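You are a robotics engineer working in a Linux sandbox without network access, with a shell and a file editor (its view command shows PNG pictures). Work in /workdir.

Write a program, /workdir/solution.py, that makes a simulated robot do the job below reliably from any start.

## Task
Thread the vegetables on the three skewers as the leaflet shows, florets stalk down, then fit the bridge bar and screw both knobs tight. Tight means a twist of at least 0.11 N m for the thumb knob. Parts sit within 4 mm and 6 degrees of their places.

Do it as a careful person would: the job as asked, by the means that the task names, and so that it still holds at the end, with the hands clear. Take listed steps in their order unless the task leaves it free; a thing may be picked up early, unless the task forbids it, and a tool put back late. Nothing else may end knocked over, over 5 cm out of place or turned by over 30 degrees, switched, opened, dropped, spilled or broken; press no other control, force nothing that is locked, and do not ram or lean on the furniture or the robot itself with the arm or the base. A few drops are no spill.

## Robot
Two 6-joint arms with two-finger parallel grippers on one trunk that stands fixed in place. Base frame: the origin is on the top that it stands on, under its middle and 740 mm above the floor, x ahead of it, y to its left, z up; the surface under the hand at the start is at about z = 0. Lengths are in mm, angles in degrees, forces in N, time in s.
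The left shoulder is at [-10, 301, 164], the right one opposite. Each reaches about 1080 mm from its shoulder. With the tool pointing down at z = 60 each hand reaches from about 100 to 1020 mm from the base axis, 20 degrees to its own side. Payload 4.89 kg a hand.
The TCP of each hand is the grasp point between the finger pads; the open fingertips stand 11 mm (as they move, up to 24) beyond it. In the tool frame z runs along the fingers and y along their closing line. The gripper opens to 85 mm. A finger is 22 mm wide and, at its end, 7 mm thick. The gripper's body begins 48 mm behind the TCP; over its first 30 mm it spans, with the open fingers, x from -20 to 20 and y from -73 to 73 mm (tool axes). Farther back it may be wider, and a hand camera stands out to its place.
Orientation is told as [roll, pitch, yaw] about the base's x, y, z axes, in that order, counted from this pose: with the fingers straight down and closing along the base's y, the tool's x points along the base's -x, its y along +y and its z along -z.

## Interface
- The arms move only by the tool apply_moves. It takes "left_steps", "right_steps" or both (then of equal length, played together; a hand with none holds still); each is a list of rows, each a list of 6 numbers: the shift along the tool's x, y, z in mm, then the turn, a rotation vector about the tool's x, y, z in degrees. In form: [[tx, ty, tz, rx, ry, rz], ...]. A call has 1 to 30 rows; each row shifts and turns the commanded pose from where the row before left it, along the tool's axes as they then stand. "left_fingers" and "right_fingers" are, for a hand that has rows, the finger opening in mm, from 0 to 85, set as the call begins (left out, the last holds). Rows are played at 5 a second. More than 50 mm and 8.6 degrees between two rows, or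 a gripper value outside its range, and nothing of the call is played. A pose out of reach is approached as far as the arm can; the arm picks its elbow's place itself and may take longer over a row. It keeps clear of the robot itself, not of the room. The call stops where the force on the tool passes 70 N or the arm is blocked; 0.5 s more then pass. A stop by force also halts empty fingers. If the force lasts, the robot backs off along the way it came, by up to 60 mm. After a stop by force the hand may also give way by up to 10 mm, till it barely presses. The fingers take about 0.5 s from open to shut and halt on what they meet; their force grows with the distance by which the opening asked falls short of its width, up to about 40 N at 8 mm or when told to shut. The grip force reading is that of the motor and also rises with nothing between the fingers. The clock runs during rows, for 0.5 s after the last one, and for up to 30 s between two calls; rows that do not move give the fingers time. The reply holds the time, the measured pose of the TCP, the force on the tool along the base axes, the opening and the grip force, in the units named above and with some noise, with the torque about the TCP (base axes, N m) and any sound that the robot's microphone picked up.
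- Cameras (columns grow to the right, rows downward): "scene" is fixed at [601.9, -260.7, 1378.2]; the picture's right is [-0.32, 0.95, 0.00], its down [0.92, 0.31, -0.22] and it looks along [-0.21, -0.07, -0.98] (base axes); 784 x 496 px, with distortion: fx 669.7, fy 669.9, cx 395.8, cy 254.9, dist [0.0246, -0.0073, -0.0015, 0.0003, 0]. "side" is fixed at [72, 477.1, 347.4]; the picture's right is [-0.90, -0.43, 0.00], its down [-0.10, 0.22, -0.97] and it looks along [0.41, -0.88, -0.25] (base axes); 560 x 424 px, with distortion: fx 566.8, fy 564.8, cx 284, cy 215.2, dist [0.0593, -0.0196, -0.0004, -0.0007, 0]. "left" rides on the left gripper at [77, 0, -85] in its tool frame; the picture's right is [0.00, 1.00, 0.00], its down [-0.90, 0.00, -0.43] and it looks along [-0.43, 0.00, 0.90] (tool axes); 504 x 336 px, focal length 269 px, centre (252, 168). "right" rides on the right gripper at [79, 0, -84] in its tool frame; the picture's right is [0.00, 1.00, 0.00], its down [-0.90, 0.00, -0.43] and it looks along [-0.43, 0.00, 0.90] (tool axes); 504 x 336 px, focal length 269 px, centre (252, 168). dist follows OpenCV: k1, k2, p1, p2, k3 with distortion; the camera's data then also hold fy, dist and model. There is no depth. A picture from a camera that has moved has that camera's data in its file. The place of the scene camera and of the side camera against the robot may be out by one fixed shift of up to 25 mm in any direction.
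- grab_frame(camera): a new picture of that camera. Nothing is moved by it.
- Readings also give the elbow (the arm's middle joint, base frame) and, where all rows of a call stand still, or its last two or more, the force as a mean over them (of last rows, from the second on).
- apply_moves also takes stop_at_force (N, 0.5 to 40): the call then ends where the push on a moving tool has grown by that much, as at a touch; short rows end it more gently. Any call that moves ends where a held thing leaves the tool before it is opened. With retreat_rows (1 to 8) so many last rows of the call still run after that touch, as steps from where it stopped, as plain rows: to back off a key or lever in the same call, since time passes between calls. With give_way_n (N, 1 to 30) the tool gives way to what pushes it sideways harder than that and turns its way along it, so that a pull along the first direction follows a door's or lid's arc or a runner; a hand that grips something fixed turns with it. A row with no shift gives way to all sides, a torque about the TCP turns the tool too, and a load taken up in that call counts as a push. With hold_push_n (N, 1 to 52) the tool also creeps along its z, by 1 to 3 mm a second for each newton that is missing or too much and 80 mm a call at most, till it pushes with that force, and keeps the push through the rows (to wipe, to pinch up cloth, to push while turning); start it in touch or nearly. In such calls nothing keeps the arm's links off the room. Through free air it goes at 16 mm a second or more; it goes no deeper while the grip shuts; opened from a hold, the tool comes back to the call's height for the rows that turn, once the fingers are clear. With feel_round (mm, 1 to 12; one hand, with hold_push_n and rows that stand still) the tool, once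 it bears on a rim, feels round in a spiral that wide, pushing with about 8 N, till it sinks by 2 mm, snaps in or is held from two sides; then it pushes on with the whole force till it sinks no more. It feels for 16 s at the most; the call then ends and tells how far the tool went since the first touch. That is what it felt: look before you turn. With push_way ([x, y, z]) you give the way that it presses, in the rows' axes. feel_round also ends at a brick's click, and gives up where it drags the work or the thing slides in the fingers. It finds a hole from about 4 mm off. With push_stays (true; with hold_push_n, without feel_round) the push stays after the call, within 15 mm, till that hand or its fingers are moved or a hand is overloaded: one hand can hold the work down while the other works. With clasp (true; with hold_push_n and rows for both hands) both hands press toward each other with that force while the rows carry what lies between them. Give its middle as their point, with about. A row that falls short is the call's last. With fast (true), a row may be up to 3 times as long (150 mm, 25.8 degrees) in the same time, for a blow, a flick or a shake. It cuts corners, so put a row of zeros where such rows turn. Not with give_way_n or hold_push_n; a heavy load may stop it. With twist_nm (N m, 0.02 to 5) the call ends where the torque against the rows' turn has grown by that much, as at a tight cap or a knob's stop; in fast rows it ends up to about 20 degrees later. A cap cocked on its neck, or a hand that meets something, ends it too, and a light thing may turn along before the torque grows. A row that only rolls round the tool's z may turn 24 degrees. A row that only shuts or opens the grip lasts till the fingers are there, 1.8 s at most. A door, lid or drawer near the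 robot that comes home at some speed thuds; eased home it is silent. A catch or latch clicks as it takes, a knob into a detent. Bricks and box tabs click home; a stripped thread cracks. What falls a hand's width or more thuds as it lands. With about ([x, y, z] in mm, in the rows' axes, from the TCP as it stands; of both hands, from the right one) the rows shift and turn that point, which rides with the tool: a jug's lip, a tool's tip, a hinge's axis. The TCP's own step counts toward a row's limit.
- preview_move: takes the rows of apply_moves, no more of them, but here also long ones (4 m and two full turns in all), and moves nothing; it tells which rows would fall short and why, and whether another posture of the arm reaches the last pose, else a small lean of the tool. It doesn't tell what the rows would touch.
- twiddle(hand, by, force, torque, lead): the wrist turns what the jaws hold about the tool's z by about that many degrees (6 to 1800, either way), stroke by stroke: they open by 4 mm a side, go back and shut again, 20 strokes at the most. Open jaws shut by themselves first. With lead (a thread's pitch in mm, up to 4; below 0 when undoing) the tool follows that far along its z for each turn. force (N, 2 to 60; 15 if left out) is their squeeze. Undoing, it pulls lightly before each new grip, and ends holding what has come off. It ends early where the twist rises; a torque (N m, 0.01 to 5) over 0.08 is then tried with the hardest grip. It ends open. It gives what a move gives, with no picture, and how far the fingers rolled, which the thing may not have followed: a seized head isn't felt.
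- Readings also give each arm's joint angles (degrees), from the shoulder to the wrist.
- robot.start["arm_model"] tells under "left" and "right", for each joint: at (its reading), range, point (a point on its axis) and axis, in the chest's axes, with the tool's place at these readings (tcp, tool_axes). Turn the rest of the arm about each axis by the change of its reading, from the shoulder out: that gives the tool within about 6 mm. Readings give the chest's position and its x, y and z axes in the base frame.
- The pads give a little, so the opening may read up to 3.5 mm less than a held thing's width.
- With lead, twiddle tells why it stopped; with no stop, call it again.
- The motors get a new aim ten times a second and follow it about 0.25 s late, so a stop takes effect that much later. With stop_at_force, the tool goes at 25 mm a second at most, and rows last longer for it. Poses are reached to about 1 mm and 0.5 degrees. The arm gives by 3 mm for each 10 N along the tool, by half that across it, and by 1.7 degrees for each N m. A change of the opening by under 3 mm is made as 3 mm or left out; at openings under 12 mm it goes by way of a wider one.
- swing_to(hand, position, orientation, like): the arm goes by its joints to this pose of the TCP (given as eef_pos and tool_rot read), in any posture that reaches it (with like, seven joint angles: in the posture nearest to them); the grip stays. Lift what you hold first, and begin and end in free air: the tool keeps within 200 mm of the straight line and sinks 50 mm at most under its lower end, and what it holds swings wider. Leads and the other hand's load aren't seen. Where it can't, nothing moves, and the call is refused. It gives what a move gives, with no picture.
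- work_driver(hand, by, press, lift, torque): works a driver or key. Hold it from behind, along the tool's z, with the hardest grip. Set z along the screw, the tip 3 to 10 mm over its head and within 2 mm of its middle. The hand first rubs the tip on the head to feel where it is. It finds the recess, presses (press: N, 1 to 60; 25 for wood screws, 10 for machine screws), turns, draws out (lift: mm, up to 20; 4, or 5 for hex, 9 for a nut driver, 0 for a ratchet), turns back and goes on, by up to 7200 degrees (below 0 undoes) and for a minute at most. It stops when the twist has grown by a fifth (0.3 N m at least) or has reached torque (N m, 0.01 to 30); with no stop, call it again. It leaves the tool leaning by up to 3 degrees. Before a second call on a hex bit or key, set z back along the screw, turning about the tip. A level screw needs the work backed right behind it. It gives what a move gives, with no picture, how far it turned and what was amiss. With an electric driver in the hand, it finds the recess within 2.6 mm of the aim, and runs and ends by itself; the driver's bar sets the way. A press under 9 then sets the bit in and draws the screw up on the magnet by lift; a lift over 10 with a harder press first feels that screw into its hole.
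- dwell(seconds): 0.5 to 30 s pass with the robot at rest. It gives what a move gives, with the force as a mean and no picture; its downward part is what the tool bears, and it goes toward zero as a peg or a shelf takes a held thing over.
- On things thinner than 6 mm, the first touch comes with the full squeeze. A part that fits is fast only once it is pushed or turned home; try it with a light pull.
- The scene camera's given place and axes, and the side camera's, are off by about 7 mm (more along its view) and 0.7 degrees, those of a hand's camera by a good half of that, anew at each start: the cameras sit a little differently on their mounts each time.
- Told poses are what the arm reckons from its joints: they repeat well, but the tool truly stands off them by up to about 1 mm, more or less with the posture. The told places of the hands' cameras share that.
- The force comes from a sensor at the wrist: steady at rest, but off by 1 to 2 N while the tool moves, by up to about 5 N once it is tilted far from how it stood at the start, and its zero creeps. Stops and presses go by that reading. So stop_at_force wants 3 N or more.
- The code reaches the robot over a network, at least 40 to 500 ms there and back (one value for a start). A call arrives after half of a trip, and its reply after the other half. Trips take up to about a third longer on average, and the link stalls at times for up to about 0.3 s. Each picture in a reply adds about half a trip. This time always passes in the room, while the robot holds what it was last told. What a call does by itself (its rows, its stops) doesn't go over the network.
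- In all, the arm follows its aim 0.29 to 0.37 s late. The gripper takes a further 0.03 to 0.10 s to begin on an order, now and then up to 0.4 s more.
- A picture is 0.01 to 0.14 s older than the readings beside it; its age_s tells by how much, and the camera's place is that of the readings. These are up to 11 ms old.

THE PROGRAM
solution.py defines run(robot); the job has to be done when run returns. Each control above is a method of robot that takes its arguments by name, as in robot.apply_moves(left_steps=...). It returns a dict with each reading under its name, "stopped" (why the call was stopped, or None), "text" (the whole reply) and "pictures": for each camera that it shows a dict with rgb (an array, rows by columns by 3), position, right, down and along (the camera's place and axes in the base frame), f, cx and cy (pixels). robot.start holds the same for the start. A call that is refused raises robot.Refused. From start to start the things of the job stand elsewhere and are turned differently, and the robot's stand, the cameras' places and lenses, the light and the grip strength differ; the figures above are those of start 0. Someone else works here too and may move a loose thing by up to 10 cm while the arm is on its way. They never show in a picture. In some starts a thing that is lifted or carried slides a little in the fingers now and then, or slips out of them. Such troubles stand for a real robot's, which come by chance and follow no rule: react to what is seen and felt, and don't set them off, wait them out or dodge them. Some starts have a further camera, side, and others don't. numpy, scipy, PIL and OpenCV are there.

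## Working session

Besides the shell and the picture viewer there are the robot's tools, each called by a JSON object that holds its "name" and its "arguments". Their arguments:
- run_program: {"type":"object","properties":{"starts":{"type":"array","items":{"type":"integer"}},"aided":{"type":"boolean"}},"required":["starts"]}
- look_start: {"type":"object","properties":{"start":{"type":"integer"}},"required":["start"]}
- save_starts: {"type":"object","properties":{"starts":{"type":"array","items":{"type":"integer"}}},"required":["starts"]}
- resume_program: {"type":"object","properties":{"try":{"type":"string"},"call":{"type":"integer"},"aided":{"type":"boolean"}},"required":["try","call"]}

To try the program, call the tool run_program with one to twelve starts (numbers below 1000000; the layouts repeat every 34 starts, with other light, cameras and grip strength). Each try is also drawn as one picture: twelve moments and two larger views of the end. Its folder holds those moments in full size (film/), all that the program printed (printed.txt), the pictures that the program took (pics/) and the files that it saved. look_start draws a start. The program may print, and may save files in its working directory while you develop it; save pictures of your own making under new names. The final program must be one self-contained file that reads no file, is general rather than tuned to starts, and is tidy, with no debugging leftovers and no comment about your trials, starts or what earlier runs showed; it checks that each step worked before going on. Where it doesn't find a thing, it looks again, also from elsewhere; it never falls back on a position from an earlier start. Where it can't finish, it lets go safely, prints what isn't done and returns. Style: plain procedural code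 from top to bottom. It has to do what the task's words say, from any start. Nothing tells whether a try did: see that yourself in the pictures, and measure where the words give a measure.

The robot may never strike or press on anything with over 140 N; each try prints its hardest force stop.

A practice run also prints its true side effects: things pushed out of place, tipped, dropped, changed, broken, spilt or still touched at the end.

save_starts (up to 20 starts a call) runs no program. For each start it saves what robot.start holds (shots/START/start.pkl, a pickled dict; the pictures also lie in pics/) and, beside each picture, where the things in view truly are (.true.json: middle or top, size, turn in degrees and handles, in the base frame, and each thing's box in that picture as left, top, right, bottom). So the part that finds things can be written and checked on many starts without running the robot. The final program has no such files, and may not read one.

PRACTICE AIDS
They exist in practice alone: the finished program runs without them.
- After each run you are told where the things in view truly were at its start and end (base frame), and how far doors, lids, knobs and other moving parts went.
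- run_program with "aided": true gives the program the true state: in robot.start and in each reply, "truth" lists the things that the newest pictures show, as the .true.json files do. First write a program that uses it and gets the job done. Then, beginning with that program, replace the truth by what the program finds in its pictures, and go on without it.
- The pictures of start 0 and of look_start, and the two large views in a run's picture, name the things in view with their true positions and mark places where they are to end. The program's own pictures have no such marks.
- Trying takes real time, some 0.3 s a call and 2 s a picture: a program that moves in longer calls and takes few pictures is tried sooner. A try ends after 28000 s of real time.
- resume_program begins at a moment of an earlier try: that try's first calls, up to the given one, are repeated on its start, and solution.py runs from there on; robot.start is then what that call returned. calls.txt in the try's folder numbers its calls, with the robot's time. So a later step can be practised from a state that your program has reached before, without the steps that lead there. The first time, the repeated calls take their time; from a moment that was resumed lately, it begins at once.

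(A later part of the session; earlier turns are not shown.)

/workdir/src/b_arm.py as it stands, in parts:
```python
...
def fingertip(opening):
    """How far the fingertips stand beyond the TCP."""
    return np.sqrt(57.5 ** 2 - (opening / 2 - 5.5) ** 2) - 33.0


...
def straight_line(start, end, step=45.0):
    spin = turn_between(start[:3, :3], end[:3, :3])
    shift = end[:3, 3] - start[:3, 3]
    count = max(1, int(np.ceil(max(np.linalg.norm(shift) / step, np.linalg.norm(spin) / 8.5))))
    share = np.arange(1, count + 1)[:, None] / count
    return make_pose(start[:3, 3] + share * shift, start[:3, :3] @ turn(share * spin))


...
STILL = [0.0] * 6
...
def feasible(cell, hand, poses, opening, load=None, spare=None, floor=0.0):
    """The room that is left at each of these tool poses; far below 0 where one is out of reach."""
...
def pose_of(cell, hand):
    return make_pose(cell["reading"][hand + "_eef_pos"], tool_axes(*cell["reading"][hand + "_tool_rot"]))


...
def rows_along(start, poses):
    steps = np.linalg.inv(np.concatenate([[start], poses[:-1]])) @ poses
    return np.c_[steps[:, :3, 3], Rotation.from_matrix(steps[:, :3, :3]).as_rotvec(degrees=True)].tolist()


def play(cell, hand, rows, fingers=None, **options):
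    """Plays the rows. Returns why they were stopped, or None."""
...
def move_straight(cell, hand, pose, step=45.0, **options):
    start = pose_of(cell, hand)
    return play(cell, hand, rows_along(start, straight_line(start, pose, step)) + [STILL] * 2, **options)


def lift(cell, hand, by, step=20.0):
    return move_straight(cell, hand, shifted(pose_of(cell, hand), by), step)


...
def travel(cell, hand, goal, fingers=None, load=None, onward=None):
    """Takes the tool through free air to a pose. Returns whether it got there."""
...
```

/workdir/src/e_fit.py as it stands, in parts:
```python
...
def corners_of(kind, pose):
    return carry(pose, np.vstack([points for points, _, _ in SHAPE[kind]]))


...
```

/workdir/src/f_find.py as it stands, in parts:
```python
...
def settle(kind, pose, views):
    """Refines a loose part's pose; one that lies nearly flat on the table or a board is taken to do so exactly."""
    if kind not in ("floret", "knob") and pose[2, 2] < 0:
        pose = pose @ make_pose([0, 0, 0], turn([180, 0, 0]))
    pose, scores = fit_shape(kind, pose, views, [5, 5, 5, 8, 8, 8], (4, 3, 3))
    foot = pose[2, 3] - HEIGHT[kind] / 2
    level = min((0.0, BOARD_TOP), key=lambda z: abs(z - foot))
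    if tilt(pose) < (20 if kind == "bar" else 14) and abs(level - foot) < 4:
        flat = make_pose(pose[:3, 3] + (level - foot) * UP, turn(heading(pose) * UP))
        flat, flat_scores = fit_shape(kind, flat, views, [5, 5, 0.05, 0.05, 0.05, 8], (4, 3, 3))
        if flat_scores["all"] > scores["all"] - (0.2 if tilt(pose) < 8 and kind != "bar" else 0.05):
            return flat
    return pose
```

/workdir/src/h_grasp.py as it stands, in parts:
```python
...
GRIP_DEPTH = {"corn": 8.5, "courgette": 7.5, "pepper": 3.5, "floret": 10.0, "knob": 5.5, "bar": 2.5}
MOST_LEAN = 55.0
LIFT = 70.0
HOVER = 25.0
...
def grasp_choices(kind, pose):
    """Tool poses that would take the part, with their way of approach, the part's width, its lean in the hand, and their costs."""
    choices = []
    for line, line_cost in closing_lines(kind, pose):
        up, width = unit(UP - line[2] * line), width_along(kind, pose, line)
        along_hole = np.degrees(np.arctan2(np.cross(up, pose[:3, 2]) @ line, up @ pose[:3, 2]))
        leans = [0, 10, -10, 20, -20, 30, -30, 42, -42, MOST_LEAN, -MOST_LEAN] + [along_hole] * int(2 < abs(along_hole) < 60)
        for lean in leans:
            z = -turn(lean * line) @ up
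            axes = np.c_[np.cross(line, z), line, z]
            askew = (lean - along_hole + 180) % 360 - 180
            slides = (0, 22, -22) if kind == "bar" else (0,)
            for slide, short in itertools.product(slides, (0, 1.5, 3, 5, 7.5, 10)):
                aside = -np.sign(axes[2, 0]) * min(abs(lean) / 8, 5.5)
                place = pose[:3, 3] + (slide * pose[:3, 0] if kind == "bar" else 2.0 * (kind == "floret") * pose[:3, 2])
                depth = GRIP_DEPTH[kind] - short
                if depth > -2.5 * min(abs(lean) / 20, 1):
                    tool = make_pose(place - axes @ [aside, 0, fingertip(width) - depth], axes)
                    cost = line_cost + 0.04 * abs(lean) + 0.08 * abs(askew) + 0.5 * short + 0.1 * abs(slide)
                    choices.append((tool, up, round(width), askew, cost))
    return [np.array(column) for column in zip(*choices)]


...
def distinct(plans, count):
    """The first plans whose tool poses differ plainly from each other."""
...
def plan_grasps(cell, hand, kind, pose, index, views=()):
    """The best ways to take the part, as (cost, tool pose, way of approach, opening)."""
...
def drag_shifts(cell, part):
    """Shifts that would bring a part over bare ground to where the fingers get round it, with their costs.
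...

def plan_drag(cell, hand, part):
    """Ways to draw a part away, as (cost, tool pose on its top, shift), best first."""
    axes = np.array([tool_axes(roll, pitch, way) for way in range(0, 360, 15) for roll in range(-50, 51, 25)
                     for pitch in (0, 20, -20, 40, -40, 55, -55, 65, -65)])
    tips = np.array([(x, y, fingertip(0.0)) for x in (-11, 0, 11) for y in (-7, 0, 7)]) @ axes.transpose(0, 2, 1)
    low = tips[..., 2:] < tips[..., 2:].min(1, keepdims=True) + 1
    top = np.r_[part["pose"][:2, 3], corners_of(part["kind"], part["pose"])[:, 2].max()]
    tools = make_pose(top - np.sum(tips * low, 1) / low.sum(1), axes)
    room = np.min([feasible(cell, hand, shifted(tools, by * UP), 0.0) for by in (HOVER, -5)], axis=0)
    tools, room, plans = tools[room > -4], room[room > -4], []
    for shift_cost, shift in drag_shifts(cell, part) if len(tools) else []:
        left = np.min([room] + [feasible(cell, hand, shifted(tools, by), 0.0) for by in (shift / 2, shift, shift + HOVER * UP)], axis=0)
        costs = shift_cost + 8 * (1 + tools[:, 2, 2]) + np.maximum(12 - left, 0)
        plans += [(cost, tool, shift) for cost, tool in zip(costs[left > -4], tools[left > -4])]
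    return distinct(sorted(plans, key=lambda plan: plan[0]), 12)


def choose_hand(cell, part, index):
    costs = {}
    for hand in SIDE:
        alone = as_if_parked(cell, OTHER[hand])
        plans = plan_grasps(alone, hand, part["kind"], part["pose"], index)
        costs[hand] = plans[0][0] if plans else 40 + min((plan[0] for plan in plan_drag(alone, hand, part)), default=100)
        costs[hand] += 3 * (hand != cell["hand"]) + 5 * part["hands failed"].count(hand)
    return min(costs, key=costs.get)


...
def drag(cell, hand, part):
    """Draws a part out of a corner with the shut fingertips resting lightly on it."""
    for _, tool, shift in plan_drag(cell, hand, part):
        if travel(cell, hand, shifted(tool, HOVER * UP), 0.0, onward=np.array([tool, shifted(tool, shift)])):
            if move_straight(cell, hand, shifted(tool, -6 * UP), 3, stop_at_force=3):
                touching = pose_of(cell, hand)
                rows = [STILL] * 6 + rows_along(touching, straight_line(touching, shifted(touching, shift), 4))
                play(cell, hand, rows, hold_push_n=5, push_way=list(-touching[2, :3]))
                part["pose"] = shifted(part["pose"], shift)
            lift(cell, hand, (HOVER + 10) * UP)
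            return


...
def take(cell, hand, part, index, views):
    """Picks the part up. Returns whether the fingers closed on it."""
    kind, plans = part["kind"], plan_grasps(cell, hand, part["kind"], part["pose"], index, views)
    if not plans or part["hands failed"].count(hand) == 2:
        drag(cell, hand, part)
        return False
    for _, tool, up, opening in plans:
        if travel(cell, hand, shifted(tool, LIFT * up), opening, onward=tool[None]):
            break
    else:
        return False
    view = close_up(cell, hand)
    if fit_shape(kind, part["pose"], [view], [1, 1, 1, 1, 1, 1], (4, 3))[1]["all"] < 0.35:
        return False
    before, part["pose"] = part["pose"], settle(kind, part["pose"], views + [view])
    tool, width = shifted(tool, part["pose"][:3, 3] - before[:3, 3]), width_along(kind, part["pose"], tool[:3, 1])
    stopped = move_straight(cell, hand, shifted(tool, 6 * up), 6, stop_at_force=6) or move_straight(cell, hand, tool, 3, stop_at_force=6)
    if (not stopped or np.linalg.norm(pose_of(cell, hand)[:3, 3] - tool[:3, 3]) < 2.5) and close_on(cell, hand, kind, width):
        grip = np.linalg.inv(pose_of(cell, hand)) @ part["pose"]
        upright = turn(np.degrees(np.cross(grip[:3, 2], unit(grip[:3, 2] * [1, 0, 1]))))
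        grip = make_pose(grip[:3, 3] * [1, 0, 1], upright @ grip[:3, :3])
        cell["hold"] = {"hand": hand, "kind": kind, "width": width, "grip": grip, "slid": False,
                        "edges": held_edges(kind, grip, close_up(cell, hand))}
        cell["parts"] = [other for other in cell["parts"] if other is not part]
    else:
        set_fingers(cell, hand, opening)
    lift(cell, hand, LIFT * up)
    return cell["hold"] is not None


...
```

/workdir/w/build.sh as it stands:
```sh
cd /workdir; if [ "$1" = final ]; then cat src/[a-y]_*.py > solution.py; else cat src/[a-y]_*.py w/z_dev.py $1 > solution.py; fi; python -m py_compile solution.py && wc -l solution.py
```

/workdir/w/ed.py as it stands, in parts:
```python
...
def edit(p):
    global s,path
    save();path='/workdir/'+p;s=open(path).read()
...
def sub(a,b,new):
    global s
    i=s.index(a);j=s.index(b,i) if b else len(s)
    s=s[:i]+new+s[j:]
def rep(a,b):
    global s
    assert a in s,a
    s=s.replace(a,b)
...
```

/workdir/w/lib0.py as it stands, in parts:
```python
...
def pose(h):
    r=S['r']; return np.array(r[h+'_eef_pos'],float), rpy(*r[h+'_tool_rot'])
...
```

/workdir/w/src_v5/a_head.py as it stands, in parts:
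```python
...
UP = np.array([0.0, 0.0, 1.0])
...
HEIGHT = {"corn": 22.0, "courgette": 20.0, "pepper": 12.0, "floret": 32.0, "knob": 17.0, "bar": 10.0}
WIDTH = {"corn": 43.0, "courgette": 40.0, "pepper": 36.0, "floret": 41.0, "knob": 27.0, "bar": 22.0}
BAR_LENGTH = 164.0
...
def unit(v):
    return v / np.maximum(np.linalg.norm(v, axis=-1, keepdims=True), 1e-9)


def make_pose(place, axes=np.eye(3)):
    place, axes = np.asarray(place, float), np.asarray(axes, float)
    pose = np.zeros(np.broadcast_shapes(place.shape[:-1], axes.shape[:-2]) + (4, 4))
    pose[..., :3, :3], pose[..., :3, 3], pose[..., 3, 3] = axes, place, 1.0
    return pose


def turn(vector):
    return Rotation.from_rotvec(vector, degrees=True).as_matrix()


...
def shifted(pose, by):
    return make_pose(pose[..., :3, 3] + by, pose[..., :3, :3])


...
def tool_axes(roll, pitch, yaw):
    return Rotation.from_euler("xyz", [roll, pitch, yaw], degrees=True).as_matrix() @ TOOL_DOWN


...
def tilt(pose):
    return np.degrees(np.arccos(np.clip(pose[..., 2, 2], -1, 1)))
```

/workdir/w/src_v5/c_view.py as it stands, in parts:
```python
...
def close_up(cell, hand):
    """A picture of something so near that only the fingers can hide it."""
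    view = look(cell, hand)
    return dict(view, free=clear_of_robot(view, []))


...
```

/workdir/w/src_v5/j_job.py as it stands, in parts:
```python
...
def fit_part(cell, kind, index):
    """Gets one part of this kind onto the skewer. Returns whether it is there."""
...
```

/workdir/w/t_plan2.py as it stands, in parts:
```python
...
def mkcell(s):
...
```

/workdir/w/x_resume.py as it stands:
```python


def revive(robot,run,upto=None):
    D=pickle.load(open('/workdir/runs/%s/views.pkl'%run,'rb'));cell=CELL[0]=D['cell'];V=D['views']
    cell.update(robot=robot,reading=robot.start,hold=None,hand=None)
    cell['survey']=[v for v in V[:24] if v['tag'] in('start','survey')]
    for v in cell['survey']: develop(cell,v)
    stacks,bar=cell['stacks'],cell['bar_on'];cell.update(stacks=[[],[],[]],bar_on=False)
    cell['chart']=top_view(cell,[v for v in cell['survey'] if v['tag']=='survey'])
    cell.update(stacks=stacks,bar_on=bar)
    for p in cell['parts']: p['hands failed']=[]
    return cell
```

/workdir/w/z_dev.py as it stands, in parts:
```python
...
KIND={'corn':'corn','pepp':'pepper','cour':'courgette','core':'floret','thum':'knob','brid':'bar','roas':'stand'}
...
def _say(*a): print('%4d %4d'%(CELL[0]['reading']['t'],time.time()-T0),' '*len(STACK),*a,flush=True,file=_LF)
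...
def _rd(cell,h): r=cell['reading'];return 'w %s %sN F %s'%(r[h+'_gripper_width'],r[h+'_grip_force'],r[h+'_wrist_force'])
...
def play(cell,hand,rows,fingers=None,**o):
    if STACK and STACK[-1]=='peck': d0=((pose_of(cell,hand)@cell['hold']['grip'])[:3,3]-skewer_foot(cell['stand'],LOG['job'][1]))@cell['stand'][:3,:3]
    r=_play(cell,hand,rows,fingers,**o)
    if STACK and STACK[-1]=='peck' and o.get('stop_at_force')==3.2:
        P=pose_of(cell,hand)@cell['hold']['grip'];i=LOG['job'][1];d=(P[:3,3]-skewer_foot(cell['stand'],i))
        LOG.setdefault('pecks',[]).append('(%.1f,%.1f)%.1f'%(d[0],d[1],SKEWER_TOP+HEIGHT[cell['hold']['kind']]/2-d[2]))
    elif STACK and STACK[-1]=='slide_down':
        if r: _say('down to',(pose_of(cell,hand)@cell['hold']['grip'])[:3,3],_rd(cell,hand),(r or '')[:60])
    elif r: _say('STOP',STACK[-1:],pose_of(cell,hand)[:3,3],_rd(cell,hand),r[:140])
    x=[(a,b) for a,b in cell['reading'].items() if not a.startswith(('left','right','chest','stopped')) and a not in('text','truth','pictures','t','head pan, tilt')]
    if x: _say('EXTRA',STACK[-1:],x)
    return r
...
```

```bash
cd /workdir && cat w/ed.py; cat > w/e1.py <<'EOF'
from ed import *
import re
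p='../src/h_grasp.py';s=open(p).read()
a=s.index('def plan_drag(');b=s.index('def choose_hand(')
s=s[:a]+'''def plan_drag(cell, hand, part):
    """Ways to draw a part away, as (cost, tool pose on its top, shift), best first. The fingertips rest on the
    middle of the top, or near its leading edge."""
    axes = np.array([tool_axes(roll, pitch, way) for way in range(0, 360, 15) for roll in range(-50, 51, 25)
                     for pitch in (0, 20, -20, 40, -40, 55, -55, 65, -65)])
    tips = np.array([(x, y, fingertip(0.0)) for x in (-11, 0, 11) for y in (-7, 0, 7)]) @ axes.transpose(0, 2, 1)
    low = tips[..., 2:] < tips[..., 2:].min(1, keepdims=True) + 1
    top = np.r_[part["pose"][:2, 3], corners_of(part["kind"], part["pose"])[:, 2].max()]
    plans = []
    for (shift_cost, shift), lead in itertools.product(drag_shifts(cell, part), {0.0, FLAT_TOP[part["kind"]]}):
        tools, room = make_pose(top + lead * unit(shift) - np.sum(tips * low, 1) / low.sum(1), axes), np.inf
        for by in (-4 * UP, HOVER * UP, shift / 2, shift, shift + HOVER * UP):
            room = np.minimum(room, feasible(cell, hand, shifted(tools, by), 0.0))
            tools, room = tools[room > -4], room[room > -4]
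        costs = shift_cost + 0.2 * lead + 8 * (1 + tools[:, 2, 2]) + np.maximum(12 - room, 0) + 2 * np.maximum(2 - room, 0)
        plans += [(cost, tool, shift) for cost, tool in zip(costs, tools)]
    return distinct(sorted(plans, key=lambda plan: plan[0]), 12)


'''+s[b:]
s=s.replace('MOST_LEAN = 55.0\n','FLAT_TOP = {"corn": 14.0, "courgette": 14.0, "pepper": 11.0, "floret": 5.0, "knob": 7.0, "bar": 0.0}\nMOST_LEAN = 55.0\n')
open(p,'w').write(s)
EOF
cp -r src w/src_v6; cd w && python e1.py; cd ..; sh w/build.sh
cat > w/t1.py <<'EOF'
import sys;sys.path.insert(0,'/workdir/w')
from t_plan2 import *
for s,angs in ((20,(-80,-50,-20,20,60)),(4,(-50,0,40,80))):
  cell,T=mkcell(s);cell['parts']=[]
  for k in sys.argv[1:]:
    for a in angs:
      out=[]
      for r in (102,110,120,130,145,160):
        P=make_pose([60+r*np.cos(np.radians(a)),-420+r*np.sin(np.radians(a)),HEIGHT[k]/2],turn([0,0,20]));part=dict(kind=k,pose=P)
        o='%d:'%r
        for h in ('right','left'):
            pl=plan_grasps(cell,h,k,P,0);d=plan_drag(cell,h,part)
            o+=' %s%4s/%4s'%(h[0],'%.1f'%pl[0][0] if pl else '-','%.0f'%d[0][0] if d else '-')
        out.append(o)
      print(s,k,a,' | '.join(out),flush=True)
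EOF
time python w/t1.py pepper knob
```

```text
s=path=None
def edit(p):
    global s,path
    save();path='/workdir/'+p;s=open(path).read()
def save():
    if path: open(path,'w').write(s)
def sub(a,b,new):
    global s
    i=s.index(a);j=s.index(b,i) if b else len(s)
    s=s[:i]+new+s[j:]
def rep(a,b):
    global s
    assert a in s,a
    s=s.replace(a,b)
import atexit;atexit.register(save)
1778 solution.py
20 pepper -80 102: r13.6/  13 l   -/   - | 110: r 8.8/   7 l   -/   - | 120: r 5.1/   6 l   -/   - | 130: r 5.1/   4 l   -/   - | 145: r 4.7/   4 l   -/   - | 160: r 3.9/   3 l   -/   -
20 pepper -50 102: r13.6/  13 l   -/  29 | 110: r11.1/   7 l   -/  10 | 120: r 6.8/   6 l   -/   7 | 130: r 5.1/   4 l15.0/   6 | 145: r 4.8/   4 l16.5/   4 | 160: r 3.9/   3 l10.8/   5
20 pepper -20 102: r13.0/  13 l   -/  13 | 110: r 9.5/   9 l   -/   9 | 120: r 7.0/   6 l12.9/   6 | 130: r 6.2/   4 l 6.2/   4 | 145: r 5.1/   4 l 5.1/   4 | 160: r 5.1/   3 l 4.1/   4
20 pepper 20 102: r 9.8/  12 l 9.8/  12 | 110: r 7.7/   7 l 4.7/   7 | 120: r 5.1/   6 l 3.9/   5 | 130: r 5.1/   4 l 3.9/   3 | 145: r 4.4/   4 l 3.9/   3 | 160: r 3.9/   3 l 3.9/   3
20 pepper 60 102: r11.9/  13 l11.9/  13 | 110: r 9.5/   8 l 6.6/   8 | 120: r 6.7/   6 l 5.4/   5 | 130: r 6.6/   4 l 5.1/   3 | 145: r 5.3/   4 l 3.9/   3 | 160: r 5.1/   3 l 3.9/   3
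20 knob -80 102: r21.2/  16 l   -/   - | 110: r16.0/   8 l   -/   - | 120: r13.1/   3 l   -/   - | 130: r13.1/   1 l   -/   - | 145: r11.7/   1 l   -/   - | 160: r11.2/   0 l   -/   -
20 knob -50 102: r21.3/  16 l   -/  27 | 110: r16.0/   8 l   -/  11 | 120: r13.2/   3 l   -/   5 | 130: r13.1/   1 l19.0/   4 | 145: r11.7/   1 l17.8/   3 | 160: r11.2/   0 l14.5/   3
20 knob -20 102: r23.7/  19 l   -/  19 | 110: r16.1/   9 l   -/   9 | 120: r13.1/   3 l19.9/   3 | 130: r13.1/   1 l13.9/   2 | 145: r11.7/   1 l11.9/   1 | 160: r11.2/   1 l11.2/   1
20 knob 20 102: r19.8/  16 l19.8/  16 | 110: r15.6/   7 l12.5/   7 | 120: r13.1/   3 l11.2/   3 | 130: r13.1/   1 l 9.9/   1 | 145: r11.7/   1 l 9.9/   0 | 160: r11.2/   0 l 8.4/   0
20 knob 60 102: r21.5/  17 l21.5/  17 | 110: r16.1/   8 l14.3/   8 | 120: r13.1/   3 l11.2/   3 | 130: r13.1/   1 l 9.9/   1 | 145: r11.6/   1 l 8.0/  -0 | 160: r11.2/   0 l 8.0/  -0
4 pepper -50 102: r   -/   - l   -/  28 | 110: r   -/   - l   -/  12 | 120: r   -/  33 l   -/   9 | 130: r   -/  22 l   -/   9 | 145: r   -/  33 l   -/  18 | 160: r   -/   - l   -/   -
4 pepper 0 102: r   -/  13 l13.6/  15 | 110: r   -/   8 l 8.4/   8 | 120: r13.6/   6 l 5.0/   5 | 130: r 8.9/   4 l 3.9/   3 | 145: r 8.4/   4 l 3.4/   3 | 160: r 8.1/   4 l 2.0/   3
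4 pepper 40 102: r13.6/  13 l15.3/  13 | 110: r11.1/   8 l 8.2/   8 | 120: r 6.8/   6 l 4.8/   5 | 130: r 5.1/   4 l 2.0/   3 | 145: r 4.9/   4 l 0.2/   3 | 160: r 3.9/   3 l 0.0/   3
4 pepper 80 102: r13.4/  14 l11.7/  13 | 110: r11.6/   8 l 7.5/   9 | 120: r10.6/   6 l 5.9/   5 | 130: r10.6/   4 l 2.3/   3 | 145: r 9.1/   4 l 0.0/   3 | 160: r 9.1/   4 l 0.0/   3
4 knob -50 102: r   -/   - l   -/   - | 110: r   -/   - l   -/  13 | 120: r   -/   - l   -/   9 | 130: r   -/  28 l   -/   8 | 145: r   -/  47 l   -/  27 | 160: r   -/   - l   -/   -
4 knob 0 102: r   -/  19 l21.4/  18 | 110: r   -/   8 l14.5/  10 | 120: r18.6/   4 l11.3/   3 | 130: r13.7/   2 l11.2/   1 | 145: r13.3/   1 l10.8/   0 | 160: r13.1/   1 l10.0/   0
4 knob 40 102: r21.3/  19 l23.5/  19 | 110: r16.0/   9 l14.2/   8 | 120: r13.2/   3 l11.2/   3 | 130: r13.1/   1 l 8.0/   1 | 145: r11.7/   1 l 0.0/   0 | 160: r11.2/   0 l 0.0/  -0
4 knob 80 102: r20.3/  17 l21.1/  18 | 110: r16.6/   9 l12.5/   8 | 120: r16.1/   4 l11.2/   3 | 130: r16.1/   3 l 9.9/   1 | 145: r16.1/   2 l 0.0/   0 | 160: r16.1/   2 l 0.0/  -0
real	3m48.392s
user	3m43.052s
sys	0m3.041s
```

```bash
cd /workdir && cat > w/e1.py <<'EOF'
from ed import *
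edit('src/h_grasp.py')
rep('''            slides = (0, 22, -22) if kind == "bar" else (0,)
''','''            slides = (0, 22, -22) if kind == "bar" else (0,)
            by_corners = kind == "pepper" and width > WIDTH[kind] + 1
''')
rep('if depth > -2.5 * min(abs(lean) / 20, 1):','if depth > (1.5 if by_corners else -2.5 * min(abs(lean) / 20, 1)):')
rep('''    if not plans or part["hands failed"].count(hand) == 2:
''','''    if not plans or part["hands failed"].count(hand) == (1 if plans[0][0] > 5 else 2):
''')
edit('src/f_find.py')
rep('''        if flat_scores["all"] > scores["all"] - (0.2 if tilt(pose) < 8 and kind != "bar" else 0.05):
''','''        rise = np.hypot(pose[2, 0] * (BAR_LENGTH if kind == "bar" else WIDTH[kind]), pose[2, 1] * WIDTH[kind])
        if flat_scores["all"] > scores["all"] - (0.2 if rise < 5.5 else 0.05):
''')
EOF
cd w && python e1.py; cd ..
cat > w/x1.py <<'EOF'
def run(robot):
    cell=revive(robot,'037_start20');cell['hand']='right';cell['stacks']=[['corn'],['courgette'],['pepper']]
    cell['calibrated']={'right'}
    print(fit_part(cell,'pepper',0))
EOF
sh w/build.sh "w/x_resume.py w/x1.py"; python - <<'EOF'
exec(open('/workdir/src/a_head.py').read());exec(open('/workdir/src/e_fit.py').read())
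for a in (0,15,30,45): print(a,np.ptp(corners_of('pepper',make_pose([0,0,0],turn([0,0,a])))[:,0]))
EOF
```

```text
1796 solution.py
0 35.527770900082956
15 40.221713162812215
30 43.13209213010492
45 44.06057028496872
```

{"name": "resume_program", "arguments": {"try": "037_start20", "call": 277, "aided": true}}

```text
start 20: the program ran to its end; ended at 809 s after 133 calls; force stops 0; side effects: none; picture: runs/039_start20/film.png
truly, at the start (base frame, mm): roasting stand middle [368.0, -540.0, 62.0], turned -90.0 degrees; corn cob round middle [431.0, -263.0, 19.0], turned -155.0 degrees; pepper square middle [189.0, -557.0, 6.0], turned 98.0 degrees; courgette round middle [459.0, -425.0, 10.0], turned -22.0 degrees; cored floret middle [119.0, -786.0, 16.0], turned -42.0 degrees; courgette round middle [425.0, -136.0, 10.0], turned -171.0 degrees; cored floret middle [129.0, -678.0, 16.0], turned -23.0 degrees; corn cob round middle [432.0, -338.0, 19.0], turned 36.0 degrees; pepper square middle [201.0, -835.0, 6.0], turned 160.0 degrees; pepper square middle [208.0, -628.0, 6.0], turned -67.0 degrees; courgette round middle [350.0, -337.0, 18.0], turned 116.0 degrees; cored floret middle [274.0, -558.0, 16.0], turned -70.0 degrees; corn cob round middle [209.0, -374.0, 17.0], turned 112.0 degrees; bridge bar middle [459.0, -553.0, 5.0], turned -89.0 degrees; thumb knob middle [210.0, -493.0, 9.0], turned 34.0 degrees; thumb knob middle [198.0, -699.0, 9.0], turned -7.0 degrees
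truly, at the end (base frame, mm): roasting stand middle [368.0, -540.0, 62.0], turned -90.0 degrees; corn cob round middle [431.0, -263.0, 19.0], turned -155.0 degrees; pepper square middle [127.0, -500.0, 6.0], turned 118.0 degrees; courgette round middle [369.0, -541.0, 26.0], turned -126.0 degrees; cored floret middle [119.0, -786.0, 16.0], turned -42.0 degrees; courgette round middle [425.0, -136.0, 10.0], turned -171.0 degrees; cored floret middle [129.0, -678.0, 16.0], turned -23.0 degrees; corn cob round middle [432.0, -338.0, 19.0], turned 36.0 degrees; pepper square middle [369.0, -475.0, 44.0], turned -91.0 degrees; pepper square middle [369.0, -606.0, 22.0], turned -179.0 degrees; courgette round middle [350.0, -337.0, 18.0], turned 116.0 degrees; cored floret middle [274.0, -558.0, 16.0], turned -70.0 degrees; corn cob round middle [368.0, -473.0, 27.0], turned -154.0 degrees; bridge bar middle [459.0, -553.0, 5.0], turned -89.0 degrees; thumb knob middle [210.0, -493.0, 9.0], turned 34.0 degrees; thumb knob middle [198.0, -699.0, 9.0], turned -7.0 degrees
True
```

```bash
cd /workdir && cut -c1-220 runs/039_start20/log.txt
```

```text
 532    0  === pepper on 0
 543   10    measure_part pepper [ 128.2 -501.     6. ] tilt 0.0 yaw 27.8 score 0.81 v[0, 1] err [ 1.2 -1.  -0. ] true tilt 0 yaw 118.0
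 549   16    refused ['take'] right [ 136.1 -516.1   24.7]
 549   16    refused ['take'] right [ 134.1 -512.1   27.8]
 549   16    refused ['take'] right [ 136.1 -516.1   24.7]
 549   17    refused ['take'] right [ 134.1 -512.1   27.8]
 549   17   take right FAILED [ 128.2 -501.     6. ] tilt 0.0 yaw 27.8 w 51.1 0.1N F [-0.2, -0.8, 1.5]
 559   22    measure_stand [0.91][ 368.8 -539.6   -0. ] tilt 0.0 yaw -89.9 err [0.8 0.4 0. ] true tilt 0 yaw -90.0 v3
 559   22   look_round [([128.0, -501.0], 0.93, 1), ([206.0, -828.0], 0.99, 0), ([356.0, -114.0], 0.85, 0)]
 559   26    refused ['examine'] right [  84.  -560.1   71.5]
 573   33    measure_part pepper [ 127.7 -501.5    6.8] tilt 11.0 yaw 24.8 score 0.72 v[4, 5] err [ 0.7 -1.5  0.8] true tilt 0 yaw 118.0
 594   50    drag right to [ 127.7 -501.5    6.8]
 594   50   take right FAILED [ 127.7 -501.5    6.8] tilt 11.0 yaw 24.8 w 0.0 21.4N F [-1.0, -0.2, 0.9]
 605   57    measure_stand [0.42]FAILED v7
 605   57   look_round [([128.0, -501.0], 0.93, 2), ([206.0, -828.0], 0.99, 0), ([356.0, -114.0], 0.85, 0)]
 623   71    measure_stand [0.95][ 367.9 -540.7    0. ] tilt 0.0 yaw -90.0 err [-0.1 -0.7  0. ] true tilt 0 yaw -90.0 v8
 623   71   learn_camera left True [-3.7 -1.5 -2.4] [0.17, 0.24, 0.48]
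 634   79    measure_part pepper [ 124.9 -501.9    8. ] tilt 18.3 yaw -153.6 score 0.67 v[9, 10] err [-2.1 -1.9  2. ] true tilt 0 yaw 118.0
 651   92    drag left to [ 124.9 -501.9    8. ]
 651   92   take left FAILED [ 124.9 -501.9    8. ] tilt 18.3 yaw -153.6 w 0.0 20.7N F [-0.3, 1.5, -0.4]
 664  100    measure_stand [0.84][ 365.6 -541.    -0. ] tilt 0.0 yaw -89.3 err [-2.4 -1.   0. ] true tilt 0 yaw -90.0 v12
 664  100   look_round [([125.0, -502.0], 0.93, 3), ([206.0, -828.0], 0.99, 0), ([356.0, -114.0], 0.85, 0)]
 680  112    measure_part pepper [ 127.1 -501.3    6. ] tilt 0.0 yaw 27.4 score 0.77 v[13, 14] err [ 0.1 -1.3  0. ] true tilt 0 yaw 118.0
 700  128    refused ['examine'] right [  83.  -560.4   71.5]
 704  131    measure_part pepper [ 127.6 -500.9    6. ] tilt 0.0 yaw 28.2 score 0.87 v[15, 16] err [ 0.6 -0.9  0. ] true tilt 0 yaw 118.0
 710  137    refused ['take'] right [ 135.6 -515.9   24.7]
 710  137    refused ['take'] right [ 133.5 -512.    27.9]
 710  138    refused ['take'] right [ 135.6 -515.9   24.7]
 710  138    refused ['take'] right [ 133.5 -512.    27.9]
 710  138   take right FAILED [ 127.6 -500.9    6. ] tilt 0.0 yaw 28.2 w 51.1 0.1N F [-0.1, -0.2, 0.3]
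 719  143    measure_stand [0.94][ 365.5 -539.3    0. ] tilt 0.0 yaw -90.2 err [-2.5  0.7  0. ] true tilt 0 yaw -90.0 v18
 719  143   look_round [([128.0, -501.0], 0.93, 4), ([206.0, -828.0], 0.99, 0), ([356.0, -114.0], 0.85, 0)]
 726  149    refused ['examine'] right [  83.4 -560.    71.5]
 731  152    measure_part pepper [ 127.5 -501.     6. ] tilt 0.0 yaw 28.2 score 0.87 v[19, 20] err [ 0.5 -1.   0. ] true tilt 0 yaw 118.0
 737  158    refused ['take'] right [ 135.6 -516.1   24.7]
 737  158    refused ['take'] right [ 133.5 -512.2   27.9]
 737  159    refused ['take'] right [ 135.6 -516.1   24.7]
 737  159    refused ['take'] right [ 133.5 -512.2   27.9]
 737  159   take right FAILED [ 127.5 -501.     6. ] tilt 0.0 yaw 28.2 w 51.1 0.1N F [0.3, -0.3, 0.5]
 746  164    measure_stand [0.94][ 365.6 -539.3    0. ] tilt 0.0 yaw -90.1 err [-2.4  0.7  0. ] true tilt 0 yaw -90.0 v22
 746  164   look_round [([128.0, -501.0], 0.93, 5), ([206.0, -828.0], 0.99, 0), ([356.0, -114.0], 0.85, 0)]
 759  174    measure_part pepper [ 202.3 -836.7    6. ] tilt 0.0 yaw -19.6 score 0.75 v[23, 24] err [ 1.3 -1.7 -0. ] true tilt 0 yaw 160.0
 779  190   take right ok [ 0.6  0.  20.1] askew -0.2 w 34.4 9.7N F [-0.1, -0.4, -1.1]
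 784  195    slide_seen 0.5 of 26 v27 err [1.4 1.8 0.2] true tilt 0 yaw -91.0
 784  195    measure_stand [0.95][ 368.7 -539.3    0. ] tilt 0.0 yaw -90.0 err [0.7 0.7 0. ] true tilt 0 yaw -90.0 v27
 797  207    slide_seen 0.3 of 26 v28 err [ 1.5  1.9 -0.2] true tilt 0 yaw -91.0
 803  213   enter True spin 180 aim [-0.1  0.2] (0.6,0.4)7.3
 807  217    seen_on_skewer True v29 err [-0.2  1.7  0. ] true tilt 0 yaw -91.0
```

```bash
cd /workdir && cat > w/e1.py <<'EOF'
from ed import *
edit('src/h_grasp.py')
sub('''    if not plans or part["hands failed"].count(hand) == (1''','''    view = close_up(cell, hand)
    if fit_shape''','''    if plans and part["hands failed"].count(hand) == (1 if plans[0][0] > 5 else 2):
        plans = []
    for _, tool, up, opening in plans:
        if travel(cell, hand, shifted(tool, LIFT * up), opening, onward=tool[None]):
            break
    else:
        drag(cell, hand, part)
        return False
''')
rep('''            if move_straight(cell, hand, shifted(tool, -6 * UP), 3, stop_at_force=3):
''','''            if move_straight(cell, hand, shifted(tool, (4 - top_of(part)) * UP), 3, stop_at_force=3):
''')
rep('''    top = np.r_[part["pose"][:2, 3], corners_of(part["kind"], part["pose"])[:, 2].max()]
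    plans = []
''','''    top, plans = np.r_[part["pose"][:2, 3], top_of(part)], []
''')
rep('''def plan_drag(cell''','''def top_of(part):
    return corners_of(part["kind"], part["pose"])[:, 2].max()


def plan_drag(cell''')
rep('''            lift(cell, hand, (HOVER + 10) * UP)
''','''            lift(cell, hand, (tool[2, 3] + HOVER + 10 - pose_of(cell, hand)[2, 3]) * UP)
''')
edit('w/z_dev.py')
rep('''    elif r: _say('STOP\'''','''    elif r or STACK[-1:]==['drag']: _say('STOP\'''')
rep("_rd(cell,hand),r[:140])","_rd(cell,hand),(r or '')[:140])")
EOF
cd w && python e1.py; cd ..; sh w/build.sh "w/x_resume.py w/x1.py"
```

```text
1799 solution.py
```

{"name": "resume_program", "arguments": {"try": "037_start20", "call": 277, "aided": true}}

```text
start 20: the program ran to its end; ended at 742 s after 104 calls; force stops 0; side effects: none; picture: runs/040_start20/film.png
truly, at the start (base frame, mm): roasting stand middle [368.0, -540.0, 62.0], turned -90.0 degrees; corn cob round middle [431.0, -263.0, 19.0], turned -155.0 degrees; pepper square middle [189.0, -557.0, 6.0], turned 98.0 degrees; courgette round middle [459.0, -425.0, 10.0], turned -22.0 degrees; cored floret middle [119.0, -786.0, 16.0], turned -42.0 degrees; courgette round middle [425.0, -136.0, 10.0], turned -171.0 degrees; cored floret middle [129.0, -678.0, 16.0], turned -23.0 degrees; corn cob round middle [432.0, -338.0, 19.0], turned 36.0 degrees; pepper square middle [201.0, -835.0, 6.0], turned 160.0 degrees; pepper square middle [208.0, -628.0, 6.0], turned -67.0 degrees; courgette round middle [350.0, -337.0, 18.0], turned 116.0 degrees; cored floret middle [274.0, -558.0, 16.0], turned -70.0 degrees; corn cob round middle [209.0, -374.0, 17.0], turned 112.0 degrees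; bridge bar middle [459.0, -553.0, 5.0], turned -89.0 degrees; thumb knob middle [210.0, -493.0, 9.0], turned 34.0 degrees; thumb knob middle [198.0, -699.0, 9.0], turned -7.0 degrees
truly, at the end (base frame, mm): roasting stand middle [368.0, -540.0, 62.0], turned -90.0 degrees; corn cob round middle [431.0, -263.0, 19.0], turned -155.0 degrees; pepper square middle [367.0, -474.0, 44.0], turned -180.0 degrees; courgette round middle [369.0, -541.0, 26.0], turned -126.0 degrees; cored floret middle [119.0, -786.0, 16.0], turned -42.0 degrees; courgette round middle [425.0, -136.0, 10.0], turned -171.0 degrees; cored floret middle [129.0, -678.0, 16.0], turned -23.0 degrees; corn cob round middle [432.0, -338.0, 19.0], turned 36.0 degrees; pepper square middle [201.0, -835.0, 6.0], turned 160.0 degrees; pepper square middle [369.0, -606.0, 22.0], turned -179.0 degrees; courgette round middle [350.0, -337.0, 18.0], turned 116.0 degrees; cored floret middle [274.0, -558.0, 16.0], turned -70.0 degrees; corn cob round middle [368.0, -473.0, 27.0], turned -153.0 degrees; bridge bar middle [459.0, -553.0, 5.0], turned -89.0 degrees; thumb knob middle [210.0, -493.0, 9.0], turned 34.0 degrees; thumb knob middle [198.0, -699.0, 9.0], turned -7.0 degrees
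True
```

```bash
cd /workdir && cut -c1-220 runs/040_start20/log.txt
```

```text
 532    0  === pepper on 0
 543   10    measure_part pepper [ 128.  -501.1    6. ] tilt 0.0 yaw 27.2 score 0.82 v[0, 1] err [ 1.  -1.1 -0. ] true tilt 0 yaw 118.0
 549   17    refused ['take'] right [ 135.8 -516.2   24.7]
 549   17    refused ['take'] right [ 133.8 -512.3   27.8]
 549   18    refused ['take'] right [ 135.8 -516.2   24.7]
 549   18    refused ['take'] right [ 133.8 -512.3   27.8]
 554   20     STOP ['drag'] [ 143.4 -554.4   95.2] w 0.0 21.9N F [0.3, -0.2, 1.2] 
 559   23     STOP ['drag'] [ 149.4 -519.1   56.8] w 0.0 22.0N F [1.0, -0.7, 2.0] 
 562   26     STOP ['drag'] [ 149.4 -519.7   32. ] w 0.0 22.6N F [1.3, -0.8, 2.7] stopped in row 11 (right hand): the force on the tool changed by as much as was asked; the commanded pose now lies on the row's line, as f
 567   30     STOP ['drag'] [ 187.2 -543.3   28.1] w 0.0 22.4N F [0.3, 0.0, 1.9] 
 568   31     STOP ['drag'] [ 186.9 -542.8   67.5] w 0.0 22.5N F [0.8, -0.2, 1.4] 
 568   31    drag right to [ 165.8 -525.4    6. ]
 568   31   take right FAILED [ 165.8 -525.4    6. ] tilt 0.0 yaw 27.2 w 0.0 22.5N F [0.8, -0.2, 1.4]
 576   36    measure_stand [0.93][ 368.5 -538.8   -0. ] tilt 0.0 yaw -89.7 err [0.5 1.2 0. ] true tilt 0 yaw -90.0 v3
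 576   37   look_round [([131.0, -501.0], 0.95, 0), ([356.0, -114.0], 0.85, 0)]
 585   46    refused ['examine'] right [  86.8 -560.1   71.5]
 589   48    measure_part pepper [ 127.5 -500.9    6. ] tilt 0.0 yaw 28.6 score 0.90 v[4, 5] err [ 0.5 -0.9  0. ] true tilt 0 yaw 118.0
 595   54    refused ['take'] right [ 135.6 -515.9   24.7]
 595   54    refused ['take'] right [ 133.5 -512.    27.9]
 595   55    refused ['take'] right [ 135.6 -515.9   24.7]
 595   55    refused ['take'] right [ 133.5 -512.    27.9]
 600   58     STOP ['drag'] [ 160.4 -567.9   71.6] w 0.0 22.6N F [0.1, 0.3, 0.8] 
 605   61     STOP ['drag'] [ 148.5 -519.7   57.7] w 0.0 22.5N F [0.8, -0.7, 1.3] 
 608   64     STOP ['drag'] [ 149.1 -519.2   32. ] w 0.0 22.8N F [0.2, -0.7, 3.4] stopped in row 11 (right hand): the force on the tool changed by as much as was asked; the commanded pose now lies on the row's line, as f
 612   68     STOP ['drag'] [ 187.2 -542.1   29. ] w 0.0 22.6N F [0.7, -0.1, 2.1] 
 614   69     STOP ['drag'] [ 187.  -541.7   66.9] w 0.0 22.7N F [1.0, 0.0, 1.8] 
 614   69    drag right to [ 165.9 -524.4    6. ]
 614   69   take right FAILED [ 165.9 -524.4    6. ] tilt 0.0 yaw 28.6 w 0.0 22.7N F [1.0, 0.0, 1.8]
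 621   74    measure_stand [0.94][ 368.4 -539.2   -0. ] tilt 0.0 yaw -89.8 err [0.4 0.8 0. ] true tilt 0 yaw -90.0 v7
 621   74   look_round [([131.0, -501.0], 0.95, 0), ([356.0, -114.0], 0.85, 0)]
 630   82    refused ['examine'] right [  86.8 -560.1   71.5]
 635   85    measure_part pepper [ 127.3 -500.8    6. ] tilt 0.0 yaw 28.5 score 0.88 v[8, 9] err [ 0.3 -0.8  0. ] true tilt 0 yaw 118.0
 641   91    refused ['take'] right [ 135.5 -515.8   24.7]
 641   92    refused ['take'] right [ 133.4 -511.9   27.9]
 641   92    refused ['take'] right [ 135.5 -515.8   24.7]
 641   93    refused ['take'] right [ 133.4 -511.9   27.9]
 646   95     STOP ['drag'] [ 160.4 -568.6   71.8] w 0.0 22.2N F [-0.1, -0.2, 0.8] 
 653   99     STOP ['drag'] [ 138.4 -522.2   60.7] w 0.0 22.6N F [1.4, -0.4, -0.2] 
 656  102     STOP ['drag'] [ 138.9 -521.1   33.5] w 0.0 22.5N F [1.6, -0.9, 0.8] stopped in row 12 (right hand): the force on the tool changed by as much as was asked; the commanded pose now lies on the row's line, as f
 661  107     STOP ['drag'] [ 177.2 -544.2   27.2] w 0.0 22.8N F [1.4, -0.2, 0.2] 
 663  108     STOP ['drag'] [ 177.5 -543.9   70.1] w 0.0 22.5N F [1.6, -0.4, -0.8] 
 663  108    drag right to [ 165.7 -524.3    6. ]
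 663  108   take right FAILED [ 165.7 -524.3    6. ] tilt 0.0 yaw 28.5 w 0.0 22.5N F [1.6, -0.4, -0.8]
 663  109    refused ['look_round'] right [ 177.5 -543.9  130.1]
 672  115    measure_stand [0.88, 0.88][ 368.1 -540.1    0. ] tilt 0.0 yaw -89.7 err [ 0.1 -0.1  0. ] true tilt 0 yaw -90.0 v11
 672  115   look_round [([143.0, -510.0], 0.93, 0), ([356.0, -114.0], 0.85, 0)]
 683  124    measure_part pepper [ 141.3 -509.2    6. ] tilt 0.0 yaw 28.7 score 0.78 v[12, 13] err [ 0.3 -0.2 -0. ] true tilt 0 yaw 118.0
 689  131    refused ['take'] right [ 145.2 -516.3   27.5]
 710  145   take right ok [-5.6  0.  24.8] askew -42.2 w 33.6 9.6N F [1.2, -0.2, -0.4]
 714  150    slide_seen 0.4 of 40 v16 err [0.9 0.3 1. ] true tilt 42 yaw 179.0
 714  150    measure_stand [0.95][ 368.2 -539.8   -0. ] tilt 0.0 yaw -89.9 err [0.2 0.2 0. ] true tilt 0 yaw -90.0 v16
 729  163    slide_seen 1.1 of 40 v17 err [2.  0.3 0.5] true tilt 1 yaw -180.0
 735  170   enter True spin 180 aim [-0.   0.4] (0.1,0.1)6.6
 740  175    seen_on_skewer True v18 err [1.  0.2 0. ] true tilt 0 yaw -180.0
```

```bash
cd /workdir && cat > w/x1.py <<'EOF'
def tru(cell,kind,p):
    T=[t for t in cell['robot'].grab_frame(camera='scene')['truth']+cell['robot'].grab_frame(camera='right')['truth'] if KIND.get(t['name'][:4])==kind]
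    t=min(T,key=lambda t:np.linalg.norm(np.array(t['centre'])-p));return np.array(t['centre'],float),t['tilt']
def run(robot):
    cell=revive(robot,'037_start20');cell['hand']=h='right';cell['stacks']=[['corn'],['courgette'],['pepper']]
    for kind,p in (('pepper',np.array([201.,-835,6])),('corn',np.array([431.,-263,19]))):
      sgn=1
      for roll,pitch,op,F,step in ((0,0,0,5,4),(0,40,0,5,4),(0,60,0,5,4),(25,40,0,5,4),(40,0,0,5,4),(0,40,0,9,4),(0,60,0,9,1.5),(0,40,14,5,4),(0,60,14,5,4)):
        if kind=='corn' and F==9: continue
        way=np.degrees(np.arctan2(p[1]+420,p[0]-60));u=turn(way*UP)[:,0]
        done=False
        for w,sp in ((0,0),(0,180),(40,0),(-40,0),(40,180),(-40,180),(90,0),(-90,0),(180,0),(180,180)):
            A=turn((way+w)*UP)@(tool_axes(roll,pitch,0) if pitch else tool_axes(0,roll,0)@turn(90*UP))@turn(sp*UP)
            tips=np.array([(x,y,fingertip(op)) for x in(-11,0,11) for y in(-7-op/2,0,7+op/2)])@A.T;low=tips[:,2]<tips[:,2].min()+1
            tool=make_pose(p+HEIGHT[kind]/2*UP-tips[low].mean(0),A);shift=30*u*sgn
            if feasible(cell,h,np.array([tool,shifted(tool,shift)]),op).min()>3 and travel(cell,h,shifted(tool,25*UP),op):
                f0=cell['reading']['right_wrist_force']
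                s=move_straight(cell,h,shifted(tool,-6*UP),3,stop_at_force=3)
                t=pose_of(cell,h);f1=cell['reading']['right_wrist_force']
                play(cell,h,[STILL]*6+rows_along(t,straight_line(t,shifted(t,shift),step)),hold_push_n=F,push_way=list(-t[2,:3]))
                f2=cell['reading']['right_wrist_force'];dz=pose_of(cell,h)[2,3]-t[2,3]
                lift(cell,h,35*UP)
                q,tl=tru(cell,kind,p)
                _say(kind,'roll',roll,'pitch',pitch,'op',op,'F',F,'step',step,'w',w,'sgn',sgn,'z',A[:,2].round(2).tolist(),'touch',bool(s),'%.1f'%(t[2,3]-tool[2,3]),f0,f1,f2,'dz %.1f'%dz,'MOVED %.0f'%((q-p)@u*sgn),q,tl)
                if (q-p)@u*sgn>10: sgn=-sgn
                p=q;break
        else: _say('none',roll,pitch)
EOF
sh w/build.sh "w/x_resume.py w/x1.py"
```

```text
1822 solution.py
```

{"name": "resume_program", "arguments": {"try": "037_start20", "call": 277, "aided": true}}

```text
start 20: the program ran to its end; ended at 736 s after 94 calls; force stops 0; side effects: none; picture: runs/041_start20/film.png
truly, at the start (base frame, mm): roasting stand middle [368.0, -540.0, 62.0], turned -90.0 degrees; corn cob round middle [431.0, -263.0, 19.0], turned -155.0 degrees; pepper square middle [189.0, -557.0, 6.0], turned 98.0 degrees; courgette round middle [459.0, -425.0, 10.0], turned -22.0 degrees; cored floret middle [119.0, -786.0, 16.0], turned -42.0 degrees; courgette round middle [425.0, -136.0, 10.0], turned -171.0 degrees; cored floret middle [129.0, -678.0, 16.0], turned -23.0 degrees; corn cob round middle [432.0, -338.0, 19.0], turned 36.0 degrees; pepper square middle [201.0, -835.0, 6.0], turned 160.0 degrees; pepper square middle [208.0, -628.0, 6.0], turned -67.0 degrees; courgette round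 middle [350.0, -337.0, 18.0], turned 116.0 degrees; cored floret middle [274.0, -558.0, 16.0], turned -70.0 degrees; corn cob round middle [209.0, -374.0, 17.0], turned 112.0 degrees; bridge bar middle [459.0, -553.0, 5.0], turned -89.0 degrees; thumb knob middle [210.0, -493.0, 9.0], turned 34.0 degrees; thumb knob middle [198.0, -699.0, 9.0], turned -7.0 degrees
truly, at the end (base frame, mm): roasting stand middle [368.0, -540.0, 62.0], turned -90.0 degrees; corn cob round middle [437.0, -264.0, 17.0], turned -150.0 degrees; pepper square middle [127.0, -500.0, 6.0], turned 118.0 degrees; courgette round middle [369.0, -541.0, 26.0], turned -126.0 degrees; cored floret middle [119.0, -786.0, 16.0], turned -42.0 degrees; courgette round middle [425.0, -136.0, 10.0], turned -171.0 degrees; cored floret middle [129.0, -678.0, 16.0], turned -23.0 degrees; corn cob round middle [417.0, -347.0, 19.0], turned 37.0 degrees; pepper square middle [201.0, -840.0, 6.0], turned 163.0 degrees; pepper square middle [369.0, -606.0, 22.0], turned -179.0 degrees; courgette round middle [335.0, -348.0, 18.0], turned 117.0 degrees; cored floret middle [274.0, -558.0, 16.0], turned -70.0 degrees; corn cob round middle [368.0, -473.0, 27.0], turned -153.0 degrees; bridge bar middle [459.0, -553.0, 5.0], turned -89.0 degrees; thumb knob middle [210.0, -493.0, 9.0], turned 34.0 degrees; thumb knob middle [198.0, -699.0, 9.0], turned -7.0 degrees
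```

```bash
cd /workdir && grep -v STOP runs/041_start20/log.txt | cut -c1-250
```

```text
 549   17  pepper roll 0 pitch 0 op 0 F 5 step 4 w 40 sgn 1 z [0.0, 0.0, -1.0] touch True -0.2 [-0.4, -0.3, -0.4] [0.0, 0.4, 1.2] [-0.6, 2.1, 3.9] dz -0.1 MOVED 20 [ 208. -854.    6.] 0
 566   32  pepper roll 0 pitch 40 op 0 F 5 step 4 w 90 sgn -1 z [-0.61, -0.21, -0.77] touch True -1.8 [-0.9, 0.2, 1.0] [-0.7, 0.0, 1.5] [-0.1, -1.5, 4.1] dz 0.2 MOVED 28 [ 199. -827.    6.] 0
 566   32  none 0 60
 585   50  pepper roll 25 pitch 40 op 0 F 5 step 4 w -90 sgn 1 z [0.69, -0.21, -0.69] touch True -1.7 [-0.6, -0.2, -2.0] [-0.6, -0.5, -0.9] [-1.4, 3.3, 5.0] dz -0.1 MOVED 28 [ 207. -854.    6.] 0
 602   65  pepper roll 40 pitch 0 op 0 F 5 step 4 w 90 sgn -1 z [-0.61, -0.21, -0.77] touch True -1.7 [-0.5, -0.7, 1.2] [-0.9, -0.1, 0.9] [0.0, -2.7, 6.6] dz -0.6 MOVED 27 [ 198. -829.    6.] 0
 617   78  pepper roll 0 pitch 40 op 0 F 9 step 4 w 90 sgn 1 z [-0.61, -0.21, -0.77] touch True -1.7 [-0.3, -0.4, 1.2] [-0.8, 0.0, 1.3] [-2.6, 4.4, 9.8] dz 0.0 MOVED 28 [ 206. -856.    6.] 0
 617   78  none 0 60
 630   89  pepper roll 0 pitch 40 op 14 F 5 step 4 w 90 sgn -1 z [-0.61, -0.2, -0.77] touch True -0.2 [-0.9, 0.1, 1.2] [-0.9, 0.1, 2.4] [-0.3, -0.5, 0.8] dz -1.5 MOVED 17 [ 201. -840.    6.] 0
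 630   89  none 0 60
 648  109  corn roll 0 pitch 0 op 0 F 5 step 4 w 0 sgn 1 z [0.0, 0.0, -1.0] touch True -0.3 [0.2, -0.3, -0.4] [0.0, -0.2, -0.2] [-0.3, -0.6, 2.7] dz -0.6 MOVED 24 [ 453. -253.   17.] 19
 663  126  corn roll 0 pitch 40 op 0 F 5 step 4 w 0 sgn -1 z [-0.59, -0.25, -0.77] touch True 0.7 [-0.8, 0.3, 1.2] [-0.7, 0.4, 1.8] [0.0, 1.5, 4.4] dz 1.3 MOVED 25 [ 431. -264.   19.] 0
 677  141  corn roll 0 pitch 60 op 0 F 5 step 4 w 40 sgn 1 z [-0.4, -0.77, -0.5] touch True -0.3 [-1.7, 0.2, 0.1] [-1.4, 0.8, 0.8] [-2.1, 0.1, 0.0] dz -1.8 MOVED 19 [ 448. -256.   17.] 20
 690  156  corn roll 25 pitch 40 op 0 F 5 step 4 w 40 sgn -1 z [-0.64, -0.33, -0.69] touch True 0.6 [-0.7, 0.3, 0.3] [-0.5, 0.2, 1.7] [0.6, 1.6, 4.1] dz 0.5 MOVED 15 [ 435. -265.   17.] 21
 706  170  corn roll 40 pitch 0 op 0 F 5 step 4 w 0 sgn 1 z [-0.59, -0.25, -0.77] touch True 0.9 [-1.3, -0.1, 0.7] [-0.7, 0.4, 1.1] [-1.2, 0.3, 0.4] dz -8.1 MOVED 0 [ 435. -265.   17.] 20
 721  182  corn roll 0 pitch 40 op 14 F 5 step 4 w 0 sgn 1 z [-0.59, -0.25, -0.77] touch True 2.4 [-0.1, 0.5, 0.7] [-0.3, 0.2, 3.2] [-1.0, 0.1, 1.1] dz -7.1 MOVED 1 [ 436. -265.   17.] 20
 734  193  corn roll 0 pitch 60 op 14 F 5 step 4 w 40 sgn 1 z [-0.4, -0.77, -0.5] touch True 3.7 [-1.7, 0.1, -0.2] [-1.6, 0.5, 0.6] [-2.1, -0.1, 0.0] dz -7.9 MOVED 1 [ 437. -264.   17.] 18
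```

```bash
cd /workdir && cat > w/e1.py <<'EOF'
from ed import *
edit('src/h_grasp.py')
sub('FLAT_TOP = ','MOST_LEAN =','')
rep('{0.0, FLAT_TOP[part["kind"]]}','np.array([0, 0.14, 0.28]) * WIDTH[part["kind"]]')
rep('0.2 * lead','lead ** 2 / 8')
rep('''The fingertips rest on the
    middle of the top, or near its leading edge."""''','''The fingertips rest on the
    middle of the top or, where they can't get that far, nearer its leading edge."""''')
EOF
cd w && python e1.py; cd ..; sh w/build.sh
```

```text
1782 solution.py
```

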